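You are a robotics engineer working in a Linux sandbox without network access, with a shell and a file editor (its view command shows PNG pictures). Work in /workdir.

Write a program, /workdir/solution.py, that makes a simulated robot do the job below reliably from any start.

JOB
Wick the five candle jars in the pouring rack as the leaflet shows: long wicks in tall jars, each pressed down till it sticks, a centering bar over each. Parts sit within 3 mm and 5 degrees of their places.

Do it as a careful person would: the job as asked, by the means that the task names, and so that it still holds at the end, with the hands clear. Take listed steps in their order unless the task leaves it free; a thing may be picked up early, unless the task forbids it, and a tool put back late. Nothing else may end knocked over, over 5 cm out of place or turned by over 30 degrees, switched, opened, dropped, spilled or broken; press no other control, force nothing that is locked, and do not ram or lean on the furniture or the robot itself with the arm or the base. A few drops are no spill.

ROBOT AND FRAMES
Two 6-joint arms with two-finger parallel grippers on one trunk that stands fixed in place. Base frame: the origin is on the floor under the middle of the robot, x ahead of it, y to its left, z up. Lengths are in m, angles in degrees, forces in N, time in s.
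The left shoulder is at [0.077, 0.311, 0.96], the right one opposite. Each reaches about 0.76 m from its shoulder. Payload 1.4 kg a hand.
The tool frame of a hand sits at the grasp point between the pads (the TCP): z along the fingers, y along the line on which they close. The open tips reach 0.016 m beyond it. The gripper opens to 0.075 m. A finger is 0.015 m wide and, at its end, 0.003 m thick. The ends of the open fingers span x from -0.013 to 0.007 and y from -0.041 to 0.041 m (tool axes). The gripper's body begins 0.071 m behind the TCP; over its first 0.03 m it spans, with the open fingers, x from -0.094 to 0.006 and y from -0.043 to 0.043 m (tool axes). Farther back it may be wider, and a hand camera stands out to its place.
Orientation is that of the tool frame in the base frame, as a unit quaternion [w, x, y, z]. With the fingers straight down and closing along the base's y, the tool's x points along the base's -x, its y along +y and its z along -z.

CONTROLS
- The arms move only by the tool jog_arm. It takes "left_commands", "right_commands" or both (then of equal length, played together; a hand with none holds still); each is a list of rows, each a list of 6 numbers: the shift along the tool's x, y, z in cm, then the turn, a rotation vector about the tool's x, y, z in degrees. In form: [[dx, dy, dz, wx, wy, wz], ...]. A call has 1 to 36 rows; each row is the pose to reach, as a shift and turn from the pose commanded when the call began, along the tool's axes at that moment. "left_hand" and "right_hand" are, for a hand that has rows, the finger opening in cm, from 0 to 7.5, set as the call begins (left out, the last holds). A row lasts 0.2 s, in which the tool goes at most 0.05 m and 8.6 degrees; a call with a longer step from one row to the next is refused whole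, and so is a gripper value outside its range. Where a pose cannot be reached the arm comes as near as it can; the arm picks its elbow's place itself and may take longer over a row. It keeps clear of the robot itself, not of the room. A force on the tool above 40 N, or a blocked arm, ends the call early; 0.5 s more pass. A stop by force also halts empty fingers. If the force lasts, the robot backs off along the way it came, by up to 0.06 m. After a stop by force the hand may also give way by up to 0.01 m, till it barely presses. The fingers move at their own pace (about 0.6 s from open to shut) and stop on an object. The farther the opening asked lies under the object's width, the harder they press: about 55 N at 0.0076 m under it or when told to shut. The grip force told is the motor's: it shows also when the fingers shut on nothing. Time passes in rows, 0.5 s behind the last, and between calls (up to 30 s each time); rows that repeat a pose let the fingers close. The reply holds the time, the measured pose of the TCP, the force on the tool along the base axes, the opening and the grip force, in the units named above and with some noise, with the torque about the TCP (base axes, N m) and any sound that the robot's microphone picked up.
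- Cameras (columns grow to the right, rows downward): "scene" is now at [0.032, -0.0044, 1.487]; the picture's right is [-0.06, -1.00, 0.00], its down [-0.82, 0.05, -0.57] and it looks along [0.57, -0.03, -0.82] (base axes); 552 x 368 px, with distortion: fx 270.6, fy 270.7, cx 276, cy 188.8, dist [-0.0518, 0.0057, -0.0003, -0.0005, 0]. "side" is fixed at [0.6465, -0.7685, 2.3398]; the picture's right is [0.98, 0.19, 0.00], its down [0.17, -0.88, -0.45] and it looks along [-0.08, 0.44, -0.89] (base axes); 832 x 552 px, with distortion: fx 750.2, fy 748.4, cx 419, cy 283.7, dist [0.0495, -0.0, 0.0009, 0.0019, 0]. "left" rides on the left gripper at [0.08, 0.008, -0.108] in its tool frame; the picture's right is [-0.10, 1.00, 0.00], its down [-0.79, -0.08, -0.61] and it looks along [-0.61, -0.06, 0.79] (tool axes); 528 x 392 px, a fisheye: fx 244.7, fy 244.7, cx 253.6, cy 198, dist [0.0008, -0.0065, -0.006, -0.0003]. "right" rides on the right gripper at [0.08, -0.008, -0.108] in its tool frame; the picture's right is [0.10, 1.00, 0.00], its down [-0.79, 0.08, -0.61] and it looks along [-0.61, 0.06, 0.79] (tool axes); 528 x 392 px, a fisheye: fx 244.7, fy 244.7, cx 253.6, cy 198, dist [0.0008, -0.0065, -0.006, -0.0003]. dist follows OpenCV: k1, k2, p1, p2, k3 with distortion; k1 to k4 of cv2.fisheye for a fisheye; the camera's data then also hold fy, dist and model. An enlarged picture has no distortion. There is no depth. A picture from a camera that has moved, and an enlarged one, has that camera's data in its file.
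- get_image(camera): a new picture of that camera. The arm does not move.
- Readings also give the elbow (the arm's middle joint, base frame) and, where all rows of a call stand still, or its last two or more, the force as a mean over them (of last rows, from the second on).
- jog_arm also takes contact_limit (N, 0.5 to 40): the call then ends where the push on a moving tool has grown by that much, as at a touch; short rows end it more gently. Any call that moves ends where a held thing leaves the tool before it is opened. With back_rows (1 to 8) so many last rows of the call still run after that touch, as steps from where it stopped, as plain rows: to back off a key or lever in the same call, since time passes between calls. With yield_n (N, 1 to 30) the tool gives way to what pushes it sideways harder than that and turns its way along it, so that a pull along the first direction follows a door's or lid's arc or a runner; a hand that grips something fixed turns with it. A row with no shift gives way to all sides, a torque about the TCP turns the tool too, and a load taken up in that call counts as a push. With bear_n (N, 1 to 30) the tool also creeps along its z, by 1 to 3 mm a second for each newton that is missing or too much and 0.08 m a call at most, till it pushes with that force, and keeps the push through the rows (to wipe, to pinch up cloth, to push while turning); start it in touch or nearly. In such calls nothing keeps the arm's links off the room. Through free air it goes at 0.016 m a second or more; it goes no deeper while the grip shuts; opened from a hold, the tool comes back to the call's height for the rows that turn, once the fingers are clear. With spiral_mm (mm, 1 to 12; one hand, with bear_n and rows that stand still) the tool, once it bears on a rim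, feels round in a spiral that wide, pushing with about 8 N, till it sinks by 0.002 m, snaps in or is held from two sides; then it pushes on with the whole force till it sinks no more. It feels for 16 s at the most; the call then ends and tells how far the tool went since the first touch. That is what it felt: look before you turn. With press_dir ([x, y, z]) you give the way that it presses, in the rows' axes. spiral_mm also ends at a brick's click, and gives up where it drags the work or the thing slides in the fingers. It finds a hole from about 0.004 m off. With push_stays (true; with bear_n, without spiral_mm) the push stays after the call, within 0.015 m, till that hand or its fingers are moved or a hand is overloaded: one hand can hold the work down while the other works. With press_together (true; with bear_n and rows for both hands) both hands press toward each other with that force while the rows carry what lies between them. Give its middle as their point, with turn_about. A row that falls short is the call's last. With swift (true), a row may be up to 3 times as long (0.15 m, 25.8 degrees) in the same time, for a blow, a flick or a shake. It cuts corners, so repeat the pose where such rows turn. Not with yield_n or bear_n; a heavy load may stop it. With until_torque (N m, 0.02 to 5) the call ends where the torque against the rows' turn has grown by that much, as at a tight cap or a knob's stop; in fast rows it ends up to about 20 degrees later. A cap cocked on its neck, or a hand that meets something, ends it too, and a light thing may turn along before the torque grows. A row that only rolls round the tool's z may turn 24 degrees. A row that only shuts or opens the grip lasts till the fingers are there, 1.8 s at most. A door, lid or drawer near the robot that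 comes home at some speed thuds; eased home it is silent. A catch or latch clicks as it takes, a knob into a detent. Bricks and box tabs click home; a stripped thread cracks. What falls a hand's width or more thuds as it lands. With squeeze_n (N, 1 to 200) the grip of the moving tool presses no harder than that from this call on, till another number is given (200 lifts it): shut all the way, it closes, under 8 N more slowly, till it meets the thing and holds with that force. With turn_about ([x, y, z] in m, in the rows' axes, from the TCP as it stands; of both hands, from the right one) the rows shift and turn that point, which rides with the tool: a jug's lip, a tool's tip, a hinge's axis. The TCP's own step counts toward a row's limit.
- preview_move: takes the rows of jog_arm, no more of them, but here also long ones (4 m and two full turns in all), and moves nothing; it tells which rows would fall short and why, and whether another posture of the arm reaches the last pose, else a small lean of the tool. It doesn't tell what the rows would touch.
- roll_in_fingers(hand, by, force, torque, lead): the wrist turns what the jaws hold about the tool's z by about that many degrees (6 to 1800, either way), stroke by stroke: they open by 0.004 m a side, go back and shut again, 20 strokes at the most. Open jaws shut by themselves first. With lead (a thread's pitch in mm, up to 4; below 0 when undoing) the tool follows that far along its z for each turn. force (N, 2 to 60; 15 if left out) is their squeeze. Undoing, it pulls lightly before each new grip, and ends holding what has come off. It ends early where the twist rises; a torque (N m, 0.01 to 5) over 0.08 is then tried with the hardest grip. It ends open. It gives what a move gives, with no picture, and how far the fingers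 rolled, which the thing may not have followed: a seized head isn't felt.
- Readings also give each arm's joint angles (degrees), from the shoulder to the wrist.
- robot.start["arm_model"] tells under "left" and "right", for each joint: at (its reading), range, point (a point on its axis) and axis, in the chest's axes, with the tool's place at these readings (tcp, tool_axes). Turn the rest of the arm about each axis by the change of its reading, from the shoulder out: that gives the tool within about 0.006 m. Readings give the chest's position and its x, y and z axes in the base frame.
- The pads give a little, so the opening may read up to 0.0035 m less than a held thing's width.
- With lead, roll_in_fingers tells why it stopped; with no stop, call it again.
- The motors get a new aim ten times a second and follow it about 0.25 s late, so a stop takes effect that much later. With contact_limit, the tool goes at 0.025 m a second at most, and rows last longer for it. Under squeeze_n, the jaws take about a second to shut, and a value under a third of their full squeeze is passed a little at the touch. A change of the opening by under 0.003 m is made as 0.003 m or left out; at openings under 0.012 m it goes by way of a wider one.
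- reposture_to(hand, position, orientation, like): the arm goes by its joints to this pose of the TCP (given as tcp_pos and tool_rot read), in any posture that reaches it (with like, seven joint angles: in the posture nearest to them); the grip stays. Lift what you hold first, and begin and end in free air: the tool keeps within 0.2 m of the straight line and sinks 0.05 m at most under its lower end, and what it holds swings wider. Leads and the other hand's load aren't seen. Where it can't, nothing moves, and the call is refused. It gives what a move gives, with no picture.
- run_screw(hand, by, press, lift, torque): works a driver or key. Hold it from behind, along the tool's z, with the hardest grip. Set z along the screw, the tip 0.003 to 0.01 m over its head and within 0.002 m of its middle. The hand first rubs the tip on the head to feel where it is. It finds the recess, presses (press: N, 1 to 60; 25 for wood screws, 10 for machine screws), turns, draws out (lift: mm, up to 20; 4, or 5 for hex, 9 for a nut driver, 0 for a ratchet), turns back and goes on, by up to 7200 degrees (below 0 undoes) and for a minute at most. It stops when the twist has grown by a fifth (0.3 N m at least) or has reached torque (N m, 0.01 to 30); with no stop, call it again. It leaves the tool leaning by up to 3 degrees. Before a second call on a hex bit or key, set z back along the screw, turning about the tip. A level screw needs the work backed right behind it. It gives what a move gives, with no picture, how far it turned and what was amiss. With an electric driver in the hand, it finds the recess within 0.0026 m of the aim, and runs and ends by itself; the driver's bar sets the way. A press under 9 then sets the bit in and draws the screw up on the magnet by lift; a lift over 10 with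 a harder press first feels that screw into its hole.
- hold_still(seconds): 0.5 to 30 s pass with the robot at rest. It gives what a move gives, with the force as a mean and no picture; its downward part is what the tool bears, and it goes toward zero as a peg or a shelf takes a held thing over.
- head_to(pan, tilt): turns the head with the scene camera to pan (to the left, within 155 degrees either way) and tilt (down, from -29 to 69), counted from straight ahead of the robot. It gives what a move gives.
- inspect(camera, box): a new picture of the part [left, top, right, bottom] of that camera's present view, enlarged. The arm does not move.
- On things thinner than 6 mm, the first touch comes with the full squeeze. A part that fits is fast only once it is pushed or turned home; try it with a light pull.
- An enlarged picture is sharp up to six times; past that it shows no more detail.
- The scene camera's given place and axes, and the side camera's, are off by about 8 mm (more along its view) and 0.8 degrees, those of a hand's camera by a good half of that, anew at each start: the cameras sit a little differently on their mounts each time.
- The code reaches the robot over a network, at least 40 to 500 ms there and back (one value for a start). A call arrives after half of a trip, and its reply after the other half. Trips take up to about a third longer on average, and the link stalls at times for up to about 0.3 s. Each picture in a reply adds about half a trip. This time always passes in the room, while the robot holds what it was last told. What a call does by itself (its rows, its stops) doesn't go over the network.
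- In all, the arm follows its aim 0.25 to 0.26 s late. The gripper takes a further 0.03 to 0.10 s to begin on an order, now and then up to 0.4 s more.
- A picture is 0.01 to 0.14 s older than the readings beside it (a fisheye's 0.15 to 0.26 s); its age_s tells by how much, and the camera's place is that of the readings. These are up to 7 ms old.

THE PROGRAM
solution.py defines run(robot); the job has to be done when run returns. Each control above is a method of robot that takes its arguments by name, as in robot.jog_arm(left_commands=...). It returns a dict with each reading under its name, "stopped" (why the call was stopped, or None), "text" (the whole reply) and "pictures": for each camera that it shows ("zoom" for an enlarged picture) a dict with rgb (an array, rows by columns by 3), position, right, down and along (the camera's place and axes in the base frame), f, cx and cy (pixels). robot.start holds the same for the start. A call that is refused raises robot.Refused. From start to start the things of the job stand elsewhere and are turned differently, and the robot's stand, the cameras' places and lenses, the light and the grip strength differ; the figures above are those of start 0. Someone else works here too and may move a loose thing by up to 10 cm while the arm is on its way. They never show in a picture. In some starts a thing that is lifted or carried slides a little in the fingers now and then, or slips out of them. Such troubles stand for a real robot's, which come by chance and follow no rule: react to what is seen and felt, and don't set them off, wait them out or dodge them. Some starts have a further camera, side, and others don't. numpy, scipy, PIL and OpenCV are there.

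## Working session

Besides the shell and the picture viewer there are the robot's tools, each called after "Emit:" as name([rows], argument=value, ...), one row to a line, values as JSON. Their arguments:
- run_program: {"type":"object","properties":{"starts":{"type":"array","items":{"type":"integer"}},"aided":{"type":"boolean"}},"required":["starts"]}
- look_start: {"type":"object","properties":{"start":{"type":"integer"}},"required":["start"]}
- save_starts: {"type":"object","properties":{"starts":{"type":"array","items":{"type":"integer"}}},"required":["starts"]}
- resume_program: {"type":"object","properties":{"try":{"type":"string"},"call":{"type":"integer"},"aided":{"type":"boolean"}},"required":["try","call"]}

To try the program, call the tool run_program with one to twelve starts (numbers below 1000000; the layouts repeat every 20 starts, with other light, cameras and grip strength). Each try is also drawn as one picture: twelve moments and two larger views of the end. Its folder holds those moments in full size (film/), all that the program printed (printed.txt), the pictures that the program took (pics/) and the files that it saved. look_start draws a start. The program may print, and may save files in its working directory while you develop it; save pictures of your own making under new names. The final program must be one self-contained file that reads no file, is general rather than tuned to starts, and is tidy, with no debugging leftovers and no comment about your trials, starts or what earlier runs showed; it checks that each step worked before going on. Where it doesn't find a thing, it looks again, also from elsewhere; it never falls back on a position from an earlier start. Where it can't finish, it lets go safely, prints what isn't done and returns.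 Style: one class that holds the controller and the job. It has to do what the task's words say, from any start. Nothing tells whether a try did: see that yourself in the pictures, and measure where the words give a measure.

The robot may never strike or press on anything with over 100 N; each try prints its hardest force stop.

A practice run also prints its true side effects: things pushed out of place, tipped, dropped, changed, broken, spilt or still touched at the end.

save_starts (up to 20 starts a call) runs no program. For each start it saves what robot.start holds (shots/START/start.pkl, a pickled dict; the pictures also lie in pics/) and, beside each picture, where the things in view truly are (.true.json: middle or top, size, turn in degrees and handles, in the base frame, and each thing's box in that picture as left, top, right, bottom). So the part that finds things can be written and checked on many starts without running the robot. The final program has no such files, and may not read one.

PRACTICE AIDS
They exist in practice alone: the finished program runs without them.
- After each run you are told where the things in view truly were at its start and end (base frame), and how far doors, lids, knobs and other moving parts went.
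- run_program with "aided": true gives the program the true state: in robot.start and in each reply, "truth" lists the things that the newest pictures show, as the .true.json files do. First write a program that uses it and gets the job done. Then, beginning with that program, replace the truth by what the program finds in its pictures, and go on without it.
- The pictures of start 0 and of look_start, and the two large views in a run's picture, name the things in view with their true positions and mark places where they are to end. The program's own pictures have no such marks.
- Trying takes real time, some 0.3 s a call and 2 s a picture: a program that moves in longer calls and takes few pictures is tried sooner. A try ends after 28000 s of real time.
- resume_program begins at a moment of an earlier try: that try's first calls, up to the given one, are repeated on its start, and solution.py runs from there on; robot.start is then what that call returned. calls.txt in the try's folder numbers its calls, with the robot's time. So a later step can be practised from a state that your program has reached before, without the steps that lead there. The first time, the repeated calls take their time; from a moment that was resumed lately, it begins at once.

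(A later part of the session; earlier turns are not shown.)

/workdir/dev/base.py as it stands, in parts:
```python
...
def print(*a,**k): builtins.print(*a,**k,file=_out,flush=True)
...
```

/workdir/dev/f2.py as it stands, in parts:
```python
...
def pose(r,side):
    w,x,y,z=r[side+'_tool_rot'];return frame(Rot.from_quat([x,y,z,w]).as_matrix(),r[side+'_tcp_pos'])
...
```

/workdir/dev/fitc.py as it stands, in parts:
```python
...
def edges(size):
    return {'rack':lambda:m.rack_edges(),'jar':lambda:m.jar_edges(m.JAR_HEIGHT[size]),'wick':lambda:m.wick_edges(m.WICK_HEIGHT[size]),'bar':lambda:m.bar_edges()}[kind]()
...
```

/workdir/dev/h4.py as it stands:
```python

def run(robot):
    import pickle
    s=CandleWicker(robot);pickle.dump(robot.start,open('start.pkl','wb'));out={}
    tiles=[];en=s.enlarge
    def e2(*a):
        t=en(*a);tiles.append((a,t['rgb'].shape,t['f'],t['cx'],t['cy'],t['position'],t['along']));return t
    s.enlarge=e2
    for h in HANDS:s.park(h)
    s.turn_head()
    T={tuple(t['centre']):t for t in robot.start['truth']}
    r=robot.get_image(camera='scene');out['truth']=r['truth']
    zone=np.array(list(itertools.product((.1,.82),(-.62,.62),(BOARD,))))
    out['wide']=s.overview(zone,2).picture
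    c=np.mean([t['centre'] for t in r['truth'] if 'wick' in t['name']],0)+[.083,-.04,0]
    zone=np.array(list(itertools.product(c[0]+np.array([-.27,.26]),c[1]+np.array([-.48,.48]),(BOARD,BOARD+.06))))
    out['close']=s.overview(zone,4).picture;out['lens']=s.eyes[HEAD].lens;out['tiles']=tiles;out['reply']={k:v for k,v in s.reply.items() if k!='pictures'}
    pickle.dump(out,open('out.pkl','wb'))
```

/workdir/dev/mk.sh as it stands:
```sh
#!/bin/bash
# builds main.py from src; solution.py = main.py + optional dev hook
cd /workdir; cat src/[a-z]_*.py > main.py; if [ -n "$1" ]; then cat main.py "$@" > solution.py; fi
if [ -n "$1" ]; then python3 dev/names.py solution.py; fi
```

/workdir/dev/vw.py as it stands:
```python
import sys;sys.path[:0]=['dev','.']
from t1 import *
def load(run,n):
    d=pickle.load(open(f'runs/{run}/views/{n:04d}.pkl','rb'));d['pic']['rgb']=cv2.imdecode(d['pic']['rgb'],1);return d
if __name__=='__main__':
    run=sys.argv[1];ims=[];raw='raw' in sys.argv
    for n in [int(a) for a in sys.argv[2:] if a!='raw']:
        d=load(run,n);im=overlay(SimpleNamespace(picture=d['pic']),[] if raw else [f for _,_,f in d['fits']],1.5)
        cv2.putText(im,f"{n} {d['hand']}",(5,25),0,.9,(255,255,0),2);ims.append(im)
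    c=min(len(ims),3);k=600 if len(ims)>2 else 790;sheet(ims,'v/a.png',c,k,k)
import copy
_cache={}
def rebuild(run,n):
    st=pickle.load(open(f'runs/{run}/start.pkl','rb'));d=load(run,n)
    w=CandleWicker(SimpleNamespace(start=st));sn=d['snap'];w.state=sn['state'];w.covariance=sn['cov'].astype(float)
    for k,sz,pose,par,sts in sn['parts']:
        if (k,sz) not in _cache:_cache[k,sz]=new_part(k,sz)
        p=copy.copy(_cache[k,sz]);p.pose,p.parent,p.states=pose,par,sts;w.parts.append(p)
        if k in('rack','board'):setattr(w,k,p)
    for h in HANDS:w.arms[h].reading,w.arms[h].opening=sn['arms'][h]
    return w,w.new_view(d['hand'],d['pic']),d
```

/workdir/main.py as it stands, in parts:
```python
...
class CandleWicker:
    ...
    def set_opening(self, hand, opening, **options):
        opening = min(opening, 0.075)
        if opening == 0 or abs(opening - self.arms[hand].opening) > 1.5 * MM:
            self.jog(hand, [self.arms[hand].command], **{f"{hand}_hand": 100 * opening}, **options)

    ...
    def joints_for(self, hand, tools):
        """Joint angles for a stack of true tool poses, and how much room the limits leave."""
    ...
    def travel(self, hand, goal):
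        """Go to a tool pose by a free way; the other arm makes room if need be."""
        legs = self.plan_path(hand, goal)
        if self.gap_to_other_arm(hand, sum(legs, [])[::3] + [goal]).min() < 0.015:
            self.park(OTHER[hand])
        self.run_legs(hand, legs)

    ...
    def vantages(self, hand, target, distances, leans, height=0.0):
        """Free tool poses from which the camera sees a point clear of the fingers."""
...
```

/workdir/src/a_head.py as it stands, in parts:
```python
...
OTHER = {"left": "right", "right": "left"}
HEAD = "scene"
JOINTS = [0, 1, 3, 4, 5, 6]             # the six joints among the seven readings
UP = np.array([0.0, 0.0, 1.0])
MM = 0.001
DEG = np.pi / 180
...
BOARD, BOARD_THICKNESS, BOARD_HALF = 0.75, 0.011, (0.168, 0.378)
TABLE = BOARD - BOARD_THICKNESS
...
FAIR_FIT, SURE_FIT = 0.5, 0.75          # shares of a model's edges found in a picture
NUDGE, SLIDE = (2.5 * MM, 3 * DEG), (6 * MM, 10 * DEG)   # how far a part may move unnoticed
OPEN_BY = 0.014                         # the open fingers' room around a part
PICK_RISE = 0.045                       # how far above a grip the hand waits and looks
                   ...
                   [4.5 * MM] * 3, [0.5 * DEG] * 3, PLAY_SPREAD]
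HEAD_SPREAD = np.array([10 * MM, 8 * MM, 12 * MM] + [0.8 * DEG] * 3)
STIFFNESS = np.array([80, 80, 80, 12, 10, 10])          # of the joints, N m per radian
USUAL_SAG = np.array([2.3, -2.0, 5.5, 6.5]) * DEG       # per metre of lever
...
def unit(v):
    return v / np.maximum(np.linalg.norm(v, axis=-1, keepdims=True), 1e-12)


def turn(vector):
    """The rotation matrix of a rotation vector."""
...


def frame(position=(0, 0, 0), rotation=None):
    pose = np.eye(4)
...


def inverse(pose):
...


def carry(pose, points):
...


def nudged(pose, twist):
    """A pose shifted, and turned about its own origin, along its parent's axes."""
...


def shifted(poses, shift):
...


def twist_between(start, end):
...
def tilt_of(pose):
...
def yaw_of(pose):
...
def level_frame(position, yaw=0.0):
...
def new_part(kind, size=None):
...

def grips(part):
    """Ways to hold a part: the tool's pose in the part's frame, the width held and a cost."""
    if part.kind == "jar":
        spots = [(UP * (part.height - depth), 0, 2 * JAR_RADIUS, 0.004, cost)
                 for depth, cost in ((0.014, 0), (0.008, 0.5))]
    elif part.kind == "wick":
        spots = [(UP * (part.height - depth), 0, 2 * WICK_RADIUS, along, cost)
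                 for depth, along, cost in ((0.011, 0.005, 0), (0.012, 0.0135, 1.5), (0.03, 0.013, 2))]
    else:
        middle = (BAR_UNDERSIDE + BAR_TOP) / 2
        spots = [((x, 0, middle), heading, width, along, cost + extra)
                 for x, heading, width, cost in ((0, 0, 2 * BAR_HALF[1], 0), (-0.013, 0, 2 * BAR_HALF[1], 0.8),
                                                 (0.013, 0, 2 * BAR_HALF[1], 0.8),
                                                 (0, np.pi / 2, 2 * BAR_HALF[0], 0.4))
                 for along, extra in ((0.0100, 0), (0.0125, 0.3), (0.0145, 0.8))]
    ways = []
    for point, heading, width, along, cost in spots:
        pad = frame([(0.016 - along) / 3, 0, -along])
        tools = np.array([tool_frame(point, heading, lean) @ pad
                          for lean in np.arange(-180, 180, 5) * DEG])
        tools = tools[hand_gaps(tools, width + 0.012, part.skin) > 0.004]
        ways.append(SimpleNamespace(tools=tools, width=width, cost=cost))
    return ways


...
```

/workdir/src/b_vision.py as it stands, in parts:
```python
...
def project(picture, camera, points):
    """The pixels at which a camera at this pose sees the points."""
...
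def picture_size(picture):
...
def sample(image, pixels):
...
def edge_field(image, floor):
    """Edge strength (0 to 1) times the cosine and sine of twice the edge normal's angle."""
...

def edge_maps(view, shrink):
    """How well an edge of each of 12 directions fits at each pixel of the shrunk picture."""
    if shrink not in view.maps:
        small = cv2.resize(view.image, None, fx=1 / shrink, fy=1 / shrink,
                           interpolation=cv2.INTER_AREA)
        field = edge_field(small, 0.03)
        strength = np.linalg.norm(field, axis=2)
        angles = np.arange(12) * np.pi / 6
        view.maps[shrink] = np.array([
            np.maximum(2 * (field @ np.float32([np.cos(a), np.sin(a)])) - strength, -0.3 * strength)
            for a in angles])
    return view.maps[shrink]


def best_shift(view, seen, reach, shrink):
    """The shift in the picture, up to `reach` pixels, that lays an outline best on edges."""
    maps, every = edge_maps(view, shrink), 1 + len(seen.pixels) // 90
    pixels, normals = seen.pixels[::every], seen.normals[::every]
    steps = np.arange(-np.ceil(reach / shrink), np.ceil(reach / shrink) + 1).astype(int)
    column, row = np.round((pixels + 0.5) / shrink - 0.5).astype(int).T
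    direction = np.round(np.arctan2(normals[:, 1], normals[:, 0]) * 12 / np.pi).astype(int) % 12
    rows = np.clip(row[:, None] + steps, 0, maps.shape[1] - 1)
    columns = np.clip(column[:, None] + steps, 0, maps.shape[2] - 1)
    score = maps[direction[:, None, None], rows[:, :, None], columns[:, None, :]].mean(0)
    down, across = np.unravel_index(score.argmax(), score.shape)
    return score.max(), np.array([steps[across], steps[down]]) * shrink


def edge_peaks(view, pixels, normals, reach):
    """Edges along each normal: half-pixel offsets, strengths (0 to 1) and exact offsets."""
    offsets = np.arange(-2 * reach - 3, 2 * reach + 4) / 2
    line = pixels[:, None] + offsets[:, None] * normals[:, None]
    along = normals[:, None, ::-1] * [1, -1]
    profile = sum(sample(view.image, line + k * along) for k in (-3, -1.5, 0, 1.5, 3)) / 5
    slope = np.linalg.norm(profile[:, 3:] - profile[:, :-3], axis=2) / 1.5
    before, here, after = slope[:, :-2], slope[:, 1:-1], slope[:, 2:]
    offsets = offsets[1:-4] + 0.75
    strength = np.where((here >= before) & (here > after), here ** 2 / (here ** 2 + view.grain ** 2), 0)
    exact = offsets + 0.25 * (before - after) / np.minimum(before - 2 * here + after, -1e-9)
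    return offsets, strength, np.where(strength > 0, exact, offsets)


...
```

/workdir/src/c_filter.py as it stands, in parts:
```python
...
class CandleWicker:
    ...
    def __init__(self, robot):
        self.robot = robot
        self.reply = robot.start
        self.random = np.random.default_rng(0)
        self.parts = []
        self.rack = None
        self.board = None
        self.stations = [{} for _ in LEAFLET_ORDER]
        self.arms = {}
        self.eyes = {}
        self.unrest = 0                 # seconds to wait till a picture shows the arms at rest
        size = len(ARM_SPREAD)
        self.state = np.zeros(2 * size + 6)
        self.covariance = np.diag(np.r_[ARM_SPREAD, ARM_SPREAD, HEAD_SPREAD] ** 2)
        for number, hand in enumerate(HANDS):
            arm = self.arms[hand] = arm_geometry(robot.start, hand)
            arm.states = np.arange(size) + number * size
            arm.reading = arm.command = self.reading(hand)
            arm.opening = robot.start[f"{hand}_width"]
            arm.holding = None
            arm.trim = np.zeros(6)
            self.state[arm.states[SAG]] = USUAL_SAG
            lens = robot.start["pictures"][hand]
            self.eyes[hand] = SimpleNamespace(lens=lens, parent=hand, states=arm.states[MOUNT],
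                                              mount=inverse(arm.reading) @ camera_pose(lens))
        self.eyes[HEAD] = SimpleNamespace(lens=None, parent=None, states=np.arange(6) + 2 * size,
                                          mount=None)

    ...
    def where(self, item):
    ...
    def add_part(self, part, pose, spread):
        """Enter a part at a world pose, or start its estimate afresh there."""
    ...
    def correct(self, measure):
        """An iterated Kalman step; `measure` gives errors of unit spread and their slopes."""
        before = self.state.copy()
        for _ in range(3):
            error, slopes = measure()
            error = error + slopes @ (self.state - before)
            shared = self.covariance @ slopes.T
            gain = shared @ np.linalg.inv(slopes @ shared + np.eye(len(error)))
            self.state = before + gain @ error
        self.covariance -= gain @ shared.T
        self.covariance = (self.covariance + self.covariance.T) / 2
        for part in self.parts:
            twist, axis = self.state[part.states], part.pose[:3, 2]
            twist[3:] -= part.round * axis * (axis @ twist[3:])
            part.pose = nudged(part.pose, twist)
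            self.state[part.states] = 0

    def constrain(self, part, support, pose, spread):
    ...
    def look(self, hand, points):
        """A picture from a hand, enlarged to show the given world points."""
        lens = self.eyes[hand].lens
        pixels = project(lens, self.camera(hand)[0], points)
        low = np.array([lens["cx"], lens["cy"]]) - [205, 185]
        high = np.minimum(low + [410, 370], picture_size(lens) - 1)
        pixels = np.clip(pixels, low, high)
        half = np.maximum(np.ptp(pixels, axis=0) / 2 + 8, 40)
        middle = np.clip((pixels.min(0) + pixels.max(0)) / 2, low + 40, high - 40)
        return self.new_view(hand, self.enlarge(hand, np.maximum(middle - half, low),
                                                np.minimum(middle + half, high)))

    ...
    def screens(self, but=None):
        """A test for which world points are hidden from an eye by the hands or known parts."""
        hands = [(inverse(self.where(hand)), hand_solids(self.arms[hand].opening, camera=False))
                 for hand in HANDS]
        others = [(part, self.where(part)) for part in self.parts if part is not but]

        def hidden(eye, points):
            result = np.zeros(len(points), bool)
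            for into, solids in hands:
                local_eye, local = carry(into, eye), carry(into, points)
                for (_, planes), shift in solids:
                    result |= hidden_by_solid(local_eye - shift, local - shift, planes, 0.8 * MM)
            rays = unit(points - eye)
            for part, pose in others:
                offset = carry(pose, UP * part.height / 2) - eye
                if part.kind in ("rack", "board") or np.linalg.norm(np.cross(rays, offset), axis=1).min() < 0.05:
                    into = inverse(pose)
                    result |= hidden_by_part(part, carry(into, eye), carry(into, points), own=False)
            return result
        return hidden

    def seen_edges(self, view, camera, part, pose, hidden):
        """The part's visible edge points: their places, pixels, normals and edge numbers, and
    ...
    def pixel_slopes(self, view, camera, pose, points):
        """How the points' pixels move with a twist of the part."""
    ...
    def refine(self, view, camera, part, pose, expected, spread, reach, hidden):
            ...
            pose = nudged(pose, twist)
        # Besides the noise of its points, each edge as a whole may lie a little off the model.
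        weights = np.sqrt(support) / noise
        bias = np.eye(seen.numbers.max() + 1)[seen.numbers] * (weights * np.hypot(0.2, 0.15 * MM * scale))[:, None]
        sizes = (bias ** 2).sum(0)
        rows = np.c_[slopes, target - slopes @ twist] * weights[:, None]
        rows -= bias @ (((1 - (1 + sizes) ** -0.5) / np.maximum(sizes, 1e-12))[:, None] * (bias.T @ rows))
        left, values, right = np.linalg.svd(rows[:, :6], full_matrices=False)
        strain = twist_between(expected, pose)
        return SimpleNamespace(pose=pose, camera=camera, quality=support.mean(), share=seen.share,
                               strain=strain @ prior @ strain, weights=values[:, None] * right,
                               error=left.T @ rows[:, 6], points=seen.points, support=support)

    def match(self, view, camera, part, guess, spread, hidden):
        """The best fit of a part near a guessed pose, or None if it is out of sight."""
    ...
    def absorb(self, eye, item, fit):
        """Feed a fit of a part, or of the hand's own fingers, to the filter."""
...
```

```bash
cd /workdir && export OMP_NUM_THREADS=1 && cp /tmp/src_bak1/{c_filter,d_track,e_move,g_handle}.py src/ && python3 - <<'E'
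def sub(p,a,b,n=1):
    s=open(p).read();assert s.count(a)>=1,(p,a);s=s.replace(a,b) if n==0 else s.replace(a,b,n);open(p,'w').write(s)
p='src/a_head.py'
sub(p,'HEAD = "scene"\n','')
sub(p,'HEAD_SPREAD = np.array([10 * MM, 8 * MM, 12 * MM] + [0.8 * DEG] * 3)\n','')
p='src/c_filter.py'
sub(p,'''            part.pose = nudged(part.pose, self.state[part.states])
            self.state[part.states] = 0
''','''            twist, axis = self.state[part.states], part.pose[:3, 2]
            twist[3:] -= part.round * axis * (axis @ twist[3:])
            part.pose = nudged(part.pose, twist)
            self.state[part.states] = 0
''')
sub(p,'''        size = np.array(lens["rgb"].shape[1::-1])
''','')
sub(p,"np.minimum(low + [410, 370], size - 1)","np.minimum(low + [410, 370], picture_size(lens) - 1)")
E
rm dev/h4.py; bash dev/mk.sh; python3 dev/vw.py 011_start11 3 4 5 6 7 8 raw; python3 - <<'E'
import pickle,numpy as np
L=pickle.load(open('/workdir/runs/005_start1/log.pkl','rb'))
print([(l['tag'],l['h'][0],l['pic']['rgb'].shape[0],round(l['pic']['f'])) for l in L])
E
```

```text
[('finger', 'l', 528, 623), ('finger', 'l', 528, 623), ('finger', 'l', 528, 1022), ('cal', 'l', 392, 245), ('calz', 'l', 528, 403), ('cal', 'l', 392, 245), ('calz', 'l', 528, 385), ('cal', 'l', 392, 245), ('calz', 'l', 528, 328), ('cal', 'l', 392, 245), ('calz', 'l', 528, 584), ('cal', 'l', 392, 245), ('calz', 'l', 528, 259), ('cal', 'l', 392, 245), ('calz', 'l', 528, 388), ('cal', 'l', 392, 245), ('calz', 'l', 528, 406), ('cal', 'l', 392, 245), ('calz', 'l', 528, 306), ('cal', 'l', 392, 245), ('calz', 'l', 528, 356), ('cal', 'l', 392, 245), ('calz', 'l', 528, 363), ('cal', 'l', 392, 245), ('calz', 'l', 528, 492), ('cal', 'l', 392, 245), ('calz', 'l', 528, 212), ('cal', 'l', 392, 245), ('calz', 'l', 528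, 351), ('cal', 'l', 392, 245), ('calz', 'l', 528, 334), ('cal', 'l', 392, 245), ('calz', 'l', 528, 369), ('cal', 'l', 392, 245), ('calz', 'l', 528, 389), ('cal', 'l', 392, 245), ('calz', 'l', 528, 387), ('cal', 'l', 392, 245), ('calz', 'l', 528, 459), ('cal', 'l', 392, 245), ('calz', 'l', 528, 383), ('cal', 'l', 392, 245), ('calz', 'l', 528, 431), ('cal', 'l', 392, 245), ('calz', 'l', 528, 373), ('cal', 'l', 392, 245), ('calz', 'l', 528, 395), ('finger', 'r', 528, 623), ('finger', 'r', 528, 623), ('finger', 'r', 528, 1022), ('cal', 'r', 392, 245), ('calz', 'r', 528, 235), ('cal', 'r', 392, 245), ('calz', 'r', 528, 358), ('cal', 'r', 392, 245), ('calz', 'r', 528, 293), ('cal', 'r', 392, 245), ('calz', 'r', 528, 470), ('cal', 'r', 392, 245), ('calz', 'r', 528, 351), ('cal', 'r', 392, 245), ('calz', 'r', 528, 340), ('cal', 'r', 392, 245), ('calz', 'r', 528, 378), ('cal', 'r', 392, 245), ('calz', 'r', 528, 382), ('cal', 'r', 392, 245), ('calz', 'r', 528, 350), ('cal', 'r', 392, 245), ('calz', 'r', 528, 415), ('cal', 'r', 392, 245), ('calz', 'r', 528, 338), ('cal', 'r', 392, 245), ('calz', 'r', 528, 372), ('cal', 'r', 392, 245), ('calz', 'r', 528, 183), ('cal', 'r', 392, 245), ('calz', 'r', 528, 230), ('cal', 'r', 392, 245), ('calz', 'r', 528, 340), ('cal', 'r', 392, 245), ('calz', 'r', 528, 260), ('cal', 'r', 392, 245), ('calz', 'r', 528, 164), ('cal', 'r', 392, 245), ('calz', 'r', 528, 360), ('cal', 'r', 392, 245), ('calz', 'r', 528, 341), ('cal', 'r', 392, 245), ('calz', 'r', 528, 331), ('cal', 'r', 392, 245), ('calz', 'r', 528, 326), ('cal', 'r', 392, 245), ('calz', 'r', 528, 378)]
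```

View /workdir/v/a.png

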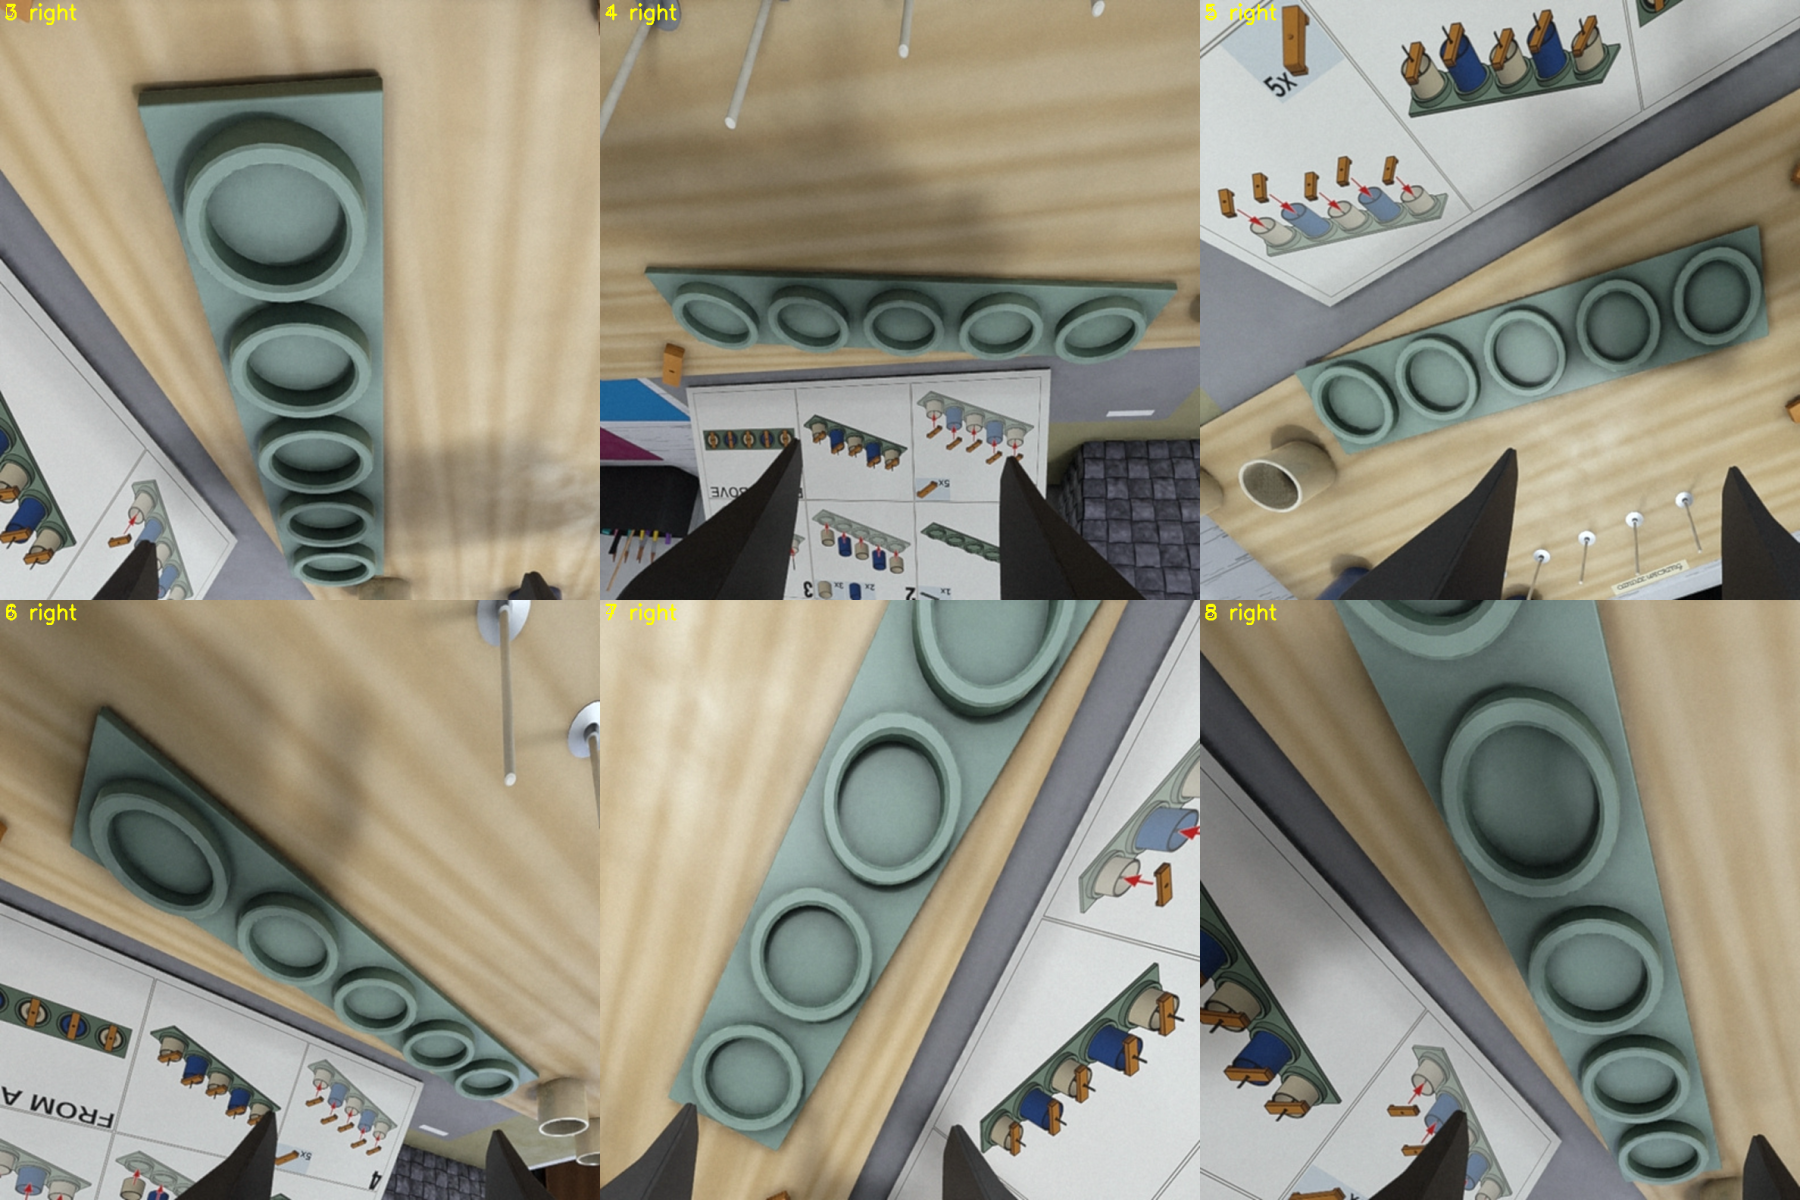

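```bash
cd /workdir && export OMP_NUM_THREADS=1 && python3 - <<'E'
def sub(p,a,b,n=1):
    s=open(p).read();assert s.count(a)>=1,(p,a);s=s.replace(a,b) if n==0 else s.replace(a,b,n);open(p,'w').write(s)
p='src/b_vision.py'
s=open(p).read()
a=s.index("def edge_maps(");b=s.index("def edge_peaks(")
s=s[:a]+'''def edge_maps(view, shrink):
    """How well an edge of each of 12 directions fits at each pixel of the shrunk picture."""
    if shrink not in view.maps:
        small, free = (cv2.resize(image, None, fx=1 / shrink, fy=1 / shrink, interpolation=cv2.INTER_AREA)
                       for image in (view.image, view.free))
        field = edge_field(small, 0.03) * free[..., None]
        field[[0, -1]] = field[:, [0, -1]] = 0
        strength = np.linalg.norm(field, axis=2)
        angles = np.arange(12) * np.pi / 6
        view.maps[shrink] = np.array([
            np.maximum(2 * (field @ np.float32([np.cos(a), np.sin(a)])) - strength, -0.3 * strength)
            for a in angles])
    return view.maps[shrink]


def outline_scores(view, pixels, normals, shrink):
    """How well outlines lie on edges; `pixels` is indexed by point, outline and coordinate."""
    maps = edge_maps(view, shrink)
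    spots = (pixels.astype(np.float32) + 0.5) / shrink - 0.5
    direction = np.round(np.arctan2(normals[:, 1], normals[:, 0]) * 12 / np.pi).astype(int) % 12
    spots[..., 1] = spots[..., 1].clip(0, maps.shape[1] - 1) + direction[:, None] * maps.shape[1]
    return cv2.remap(np.vstack(maps), spots, None, cv2.INTER_NEAREST).mean(0)


def square_grid(reach, pitch):
    steps = np.arange(-np.ceil(reach / pitch), np.ceil(reach / pitch) + 1) * pitch
    return np.stack(np.meshgrid(steps, steps), axis=2).reshape(-1, 2).astype(np.float32)


def best_shift(view, seen, reach, shrink):
    """The shift in the picture, up to `reach` pixels, that lays an outline best on edges."""
    every, shifts = 1 + len(seen.pixels) // 90, square_grid(min(reach, 85 * shrink), shrink)
    scores = outline_scores(view, seen.pixels[::every, None] + shifts, seen.normals[::every], shrink)
    return scores.max(), shifts[scores.argmax()]


'''+s[b:]
s=s.replace("np.vstack(maps)","maps.reshape(-1, maps.shape[2])")
open(p,'w').write(s)
p='src/c_filter.py'
sub(p,'''        return SimpleNamespace(hand=hand, picture=picture, image=image, grain=grain, maps={})''',
'''        return SimpleNamespace(hand=hand, picture=picture, image=image, grain=grain, maps={},
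                               free=np.ones(image.shape[:2], np.float32))''')
sub(p,"for part in self.parts if part is not but]","for part in self.parts if part is not but and not part.lost]")
sub(p,'''        strain = twist_between(expected, pose)
''','''        strain = twist_between(expected, pose)
        support = support * sample(view.free, seen.pixels[None])[0]
''')
p='src/a_head.py'
sub(p,'''def grips(part):''','''def attitudes(kind):
    """The ways in which a part may lie about, as rolls about its x axis and the yaws to try."""
    return {"jar": ((0, [0]), (18, range(0, 360, 36)), (90, range(0, 360, 15)), (180, [0])),
            "wick": ((0, [0]), (96, range(0, 360, 5))),
            "bar": ((0, range(0, 180, 6)), (90, range(0, 360, 6)), (180, range(0, 180, 6)))}[kind]


def resting(part, attitude, spot):
    """The pose of a part, turned as `attitude`, that lies on a level top with its middle over `spot`."""
    lowest = (part.skin @ attitude.T)[:, 2].min()
    return frame(spot - UP * lowest - attitude[:, 2] * [1, 1, 0] * part.height / 2, attitude)


def grips(part):''')
E
cat > src/eb_find.py <<'E'

    # ------------------------------------------------------------ finding

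    def look_over(self, hand, middle, half, distances):
        """A picture of a patch of the bench, from a side from which it wasn't seen before."""
        arm = self.arms[hand]
        patch = middle + np.array(list(itertools.product(*[np.linspace(-h, h, 5) for h in half], (0, 0.06))))
        tools = self.vantages(hand, middle + UP * 0.02, distances, (0, 10, 20, 30), height=0.15)
        if not len(tools):
            return None
        cameras, tips = tools @ arm.mount, project(arm.lens, arm.mount, np.zeros(3))
        pixels = np.array([project(arm.lens, camera, patch) for camera in cameras])
        shown = (np.abs(pixels - [arm.lens["cx"], arm.lens["cy"]]) < LENS_FIELD).all(2) & (pixels[..., 1] < tips[1])
        sights = unit(middle - cameras[:, :3, 3])
        earlier = [sight for spot, sight in self.looked_at if np.linalg.norm(spot - middle) < 0.06]
        novelty = np.min([np.linalg.norm(sights - sight, axis=1) for sight in earlier] + [0 * sights[:, 0] + 0.7], axis=0)
        joints = self.joints_for(hand, np.r_[tools, self.where(hand)[None]])[0]
        score = (4 * shown.mean(1) + 3 * novelty - 2 * np.linalg.norm(middle - cameras[:, :3, 3], axis=1)
                 - np.abs(np.arccos(-sights[:, 2]) - 30 * DEG) - 0.1 * np.abs(joints[:-1] - joints[-1]).max(1))
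        self.looked_at.append((middle, sights[score.argmax()]))
        self.set_opening(hand, 0.075)
        self.travel(hand, tools[score.argmax()])
        return self.look(hand, patch)

    def scan(self, view, camera, part, pose, shifts, shrink):
        """How well a part's outline fits, and at how many points, as it is shifted over the bench."""
        seen = self.seen_edges(view, camera, part, pose, None)
        if len(seen.points) < 15:
            return np.zeros(len(shifts)), 0
        every = 1 + len(seen.points) // (60 if part.grips else 150)
        moves = self.pixel_slopes(view, camera, pose, seen.points[::every])[:, :, :2].astype(np.float32)
        pixels = seen.pixels[::every, None].astype(np.float32) + shifts @ moves.swapaxes(1, 2)
        return outline_scores(view, pixels, seen.normals[::every], shrink), seen.share

    def likely_poses(self, view, part, poses, reach, pitch, shrink, count):
        """The best-fitting of the given poses, each shifted by up to `reach`; none close to a better one."""
        camera, shifts, found = self.camera(view.hand)[0], square_grid(reach, pitch), []
        for pose in poses:
            scores, share = self.scan(view, camera, part, pose, shifts, shrink)
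            for _ in range(2):
                best = shifts[scores.argmax()]
                found.append((scores.max() * min(1, share + 0.3), shifted(pose, [*best, 0])))
                scores[np.abs(shifts - best).max(1) < 0.02] = 0
        chosen = []
        for score, pose in sorted(found, key=lambda option: -option[0]):
            middle = carry(pose, UP * part.height / 2)
            if len(chosen) < count and score > 0.15 and all(np.linalg.norm(middle - other) > 0.015 for _, other, _ in chosen):
                chosen.append((pose, middle, score))
        return [(pose, score) for pose, _, score in chosen]

    def find_rack(self, hand, middle):
        """Look for the rack round a point of the bench and enter it. Tells whether it was found."""
        view = self.look_over(hand, middle, (0.16, 0.32), (0.42, 0.46, 0.5))
        if view is None:
            return False
        rack, camera = self.rack or new_part("rack"), self.camera(hand)[0]
        poses = [level_frame(middle + [*shift, height], yaw * DEG) for shift in square_grid(0.12, 0.12)
                 for height in (-0.02, 0, 0.02) for yaw in range(0, 180, 3)]
        spread = np.diag(np.repeat([0.012, 2.5 * DEG], 3) ** 2)
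        fits = [self.match(view, camera, rack, pose, spread, self.screens(but=rack))
                for pose, _ in self.likely_poses(view, rack, poses, 0.06, 0.005, 4, 6)]
        fit = max(filter(None, fits), key=lambda fit: fit.quality * min(1, fit.share + 0.3), default=None)
        if fit is None or fit.quality < FAIR_FIT:
            return False
        yaw = yaw_of(fit.pose)
        if self.rack is not None and np.cos(yaw - yaw_of(self.where(rack))) < 0:
            yaw, fit.pose = yaw + np.pi, fit.pose @ level_frame((0, 0, 0), np.pi)
        self.add_part(rack, level_frame([*fit.pose[:2, 3], BOARD], yaw), [0.05, 0.05, 0.2 * MM, 0.1 * DEG, 0.1 * DEG, 0.2])
        self.absorb(hand, rack, fit)
        self.rack = rack
        return True

    def find_board(self):
        """Find the board under the rack, from its edges in the pictures of both hands."""
        board, middle, views = new_part("board"), self.where(self.rack)[:3, 3] * [1, 1, 0] + [-0.06, 0, BOARD], []
        for hand, side in (("right", -1), ("left", 1)):
            view = self.look_over(hand, middle + [0, side * 0.24, 0], (0.22, 0.22), (0.42, 0.46, 0.5))
            if view is not None:
                views.append((view, self.camera(hand)[0]))
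        shifts, best = square_grid(0.02, 0.002), (0, None)
        for shift, yaw in itertools.product(square_grid(0.12, 0.04), np.arange(-3, 3.1, 1) * DEG):
            pose = level_frame(middle + [*shift, 0], yaw)
            scores = sum(np.multiply(*self.scan(view, camera, board, pose, shifts, 2)) for view, camera in views)
            best = max(best, (np.max(scores), shifted(pose, [*shifts[np.argmax(scores)], 0])), key=lambda option: option[0])
        self.board_score = best[0]
        if best[0] < 0.1:
            return False
        self.add_part(board, best[1], [2 * MM, 2 * MM, 0.1 * MM, 0.05 * DEG, 0.05 * DEG, 0.5 * DEG])
        self.board = board
        return True

    def edge_gap(self, point):
        """How far a point lies inside the board's edge (below 0: outside)."""
        return (BOARD_HALF - np.abs(carry(inverse(self.where(self.board)), point)[:2])).min()

    def claim_edges(self, view, parts):
        """Mark the edges of known parts in a view, so that they don't count for another part."""
        camera = self.camera(view.hand)[0]
        for part in parts:
            seen = self.seen_edges(view, camera, part, self.where(part), self.screens(but=part))
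            along = seen.normals[:, ::-1] * [1, -1] * view.picture["f"] / 100
            ends = np.stack([seen.pixels - along, seen.pixels + along], axis=1)
            cv2.polylines(view.free, list(np.round(ends).astype(np.int32)), False, 0, 3)
        view.maps = {}

    def fit_guess(self, view, model, pose, anyhow):
        """Fit a part near a guessed pose; away from the board's edge it lies flat, unless `anyhow`."""
        gap = self.edge_gap(carry(pose, UP * model.height / 2))
        askew = 8 * DEG < tilt_of(pose) < 60 * DEG
        flat = abs(gap) > 0.04 and not anyhow
        if (flat and askew) or gap < -0.1:
            return None
        spread = [2.5 * MM, 2.5 * MM, 1.2 * MM, 0.7 * DEG, 0.7 * DEG, 4 * DEG] if flat else [4 * MM] * 3 + [6 * DEG] * 3
        camera, lowest = self.camera(view.hand)[0], carry(pose, model.skin)[:, 2].min()
        if gap < 0.01 and not anyhow:
            sight = carry(pose, UP * model.height / 2) - camera[:3, 3]
            pose = shifted(pose, sight / sight[2] * ((TABLE if gap < -0.01 or askew else BOARD - 0.004) - lowest))
        fit = self.match(view, camera, model, pose, np.diag(spread) ** 2, self.screens())
        if fit is not None:
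            fit.model, fit.guess, fit.spread = model, pose, spread
            fit.merit = fit.quality * min(1, fit.share + 0.4) - 0.002 * fit.strain
        return fit

    def guesses(self, view, kind, middle, anyhow):
        """Fits of parts of a kind that may lie in a view of the bench round `middle`."""
        models, fits = [model for model in self.models if model.kind == kind], []
        for roll, yaws in attitudes(kind):
            for model in models:
                poses = [resting(model, turn(UP * yaw * DEG) @ turn([roll * DEG, 0, 0]), middle + [*shift, 0])
                         for yaw in yaws for shift in square_grid(0.11, 0.11)]
                for pose, score in self.likely_poses(view, model, poses, 0.055, 0.002, 3, 8 if roll == 0 else 4):
                    fits.append(self.fit_guess(view, model, pose, anyhow))
                    if fits[-1]:
                        fits[-1].score = score
        return [fit for fit in fits if fit is not None and fit.merit > 0.4]
E
cat > dev/t10.py <<'E'
from t1 import *
import importlib
# scan test on run 005 calz views with truth
run=sys.argv[1]
st=pickle.load(open(f'runs/{run}/start.pkl','rb'));L=pickle.load(open(f'runs/{run}/log.pkl','rb'))
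print([(t['name'],t['centre'][:2],t['tilt']) for t in st['truth']])
E
python3 - <<'E'
import re
def sub(p,a,b,n=1):
    s=open(p).read();assert s.count(a)>=1,(p,a);s=s.replace(a,b) if n==0 else s.replace(a,b,n);open(p,'w').write(s)
sub('/workdir/src/c_filter.py','''        self.arms = {}
''','''        self.models = [new_part(kind, size) for kind, size in
                       [*itertools.product(("jar", "wick"), ("short", "tall")), ("bar", None)]]
        self.looked_at = []             # spots of the bench, and the directions they were seen along
        self.arms = {}
''')
sub('/workdir/src/c_filter.py','''        low = np.array([lens["cx"], lens["cy"]]) - [205, 185]
        high = np.minimum(low + [410, 370], picture_size(lens) - 1)''','''        low = np.array([lens["cx"], lens["cy"]]) - LENS_FIELD
        high = np.minimum(low + 2 * LENS_FIELD, picture_size(lens) - 1)''')
sub('/workdir/src/a_head.py','''OPEN_BY =''','''LENS_FIELD = np.array([205, 185])       # pixels about a hand camera's axis that are worth enlarging
OPEN_BY =''')
E
mv src/eb_find.py src/f_find.py; mv src/f_plan.py src/g_plan.py; mv src/g_handle.py src/h_handle.py; rm dev/t10.py; bash dev/mk.sh; cat dev/reach.py; grep -n "preview" -r runs/*/calls.txt | head -3; python3 -c "
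import pickle,numpy as np
st=pickle.load(open('shots/0/start.pkl','rb'));print(st['arm_model']['right'])"
```

```text
import pickle,sys;sys.path.insert(0,'dev')
from kin import *
np.set_printoptions(precision=4,suppress=True,linewidth=200)
d=pickle.load(open('shots/0/start.pkl','rb'))
a=Arm(d,'left')
T,Jm,pt,ax=a.fk(np.radians([0,0,90,0,90,0]),True);print(T,pt,ax,sep='\n')
print(tool([0,0,0],0,30))
for z in (0.80,0.88):
  print('z',z,'heading rel',list(range(0,181,20)))
  for tilt in (-60,-45,-30,-15,0,15,25,35,45):
    row=[]
    for h in range(0,181,20):
        best=0;q=np.radians([0,30,90,60,90,0]);lo=0
        for r in np.arange(0.15,0.76,0.01):
            qq=a.ik(tool([0.06+r,0.3,z],h,tilt),q)
            if qq is not None:
                best=r;q=qq;lo=lo or r
            elif best: break
        row.append(f'{lo:.2f}-{best:.2f}')
    print(f'{tilt:4d}',' '.join(row))
runs/007_start11/calls.txt:4:4 4.0 s preview_move
runs/007_start13/calls.txt:4:4 4.6 s preview_move
{'at': [30.38, 14.31, 0.0, 90.88, 74.6, 90.16, 30.2], 'range': [[-148.0, 173.0], [-88.0, 118.0], [0.0, 0.0], [2.0, 175.0], [-88.0, 88.0], [2.0, 178.0], [-118.0, 118.0]], 'point': [[0.06, -0.3, -0.0409], [0.0772, -0.2899, 0.0], [0.0772, -0.2899, 0.0], [0.1336, -0.2569, 0.2558], [0.3511, -0.1293, 0.2495], [0.3854, -0.1092, 0.1757], [0.3515, -0.1292, 0.1402]], 'axis': [[0.0, 0.0, 1.0], [-0.5057, 0.8627, 0.0], [0.0, 0.0, 0.0], [-0.5057, 0.8627, 0.0], [-0.5057, 0.8627, 0.0], [-0.8627, -0.5057, -0.0037], [0.0046, -0.0006, -1.0]], 'slides': [False, False, False, False, False, False, False], 'tcp': [0.3081, -0.1294, 0.009], 'tool_axes': [[-1.0, -0.0032, -0.0046], [-0.0032, 1.0, -0.0006], [0.0046, -0.0006, -1.0]]}
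```

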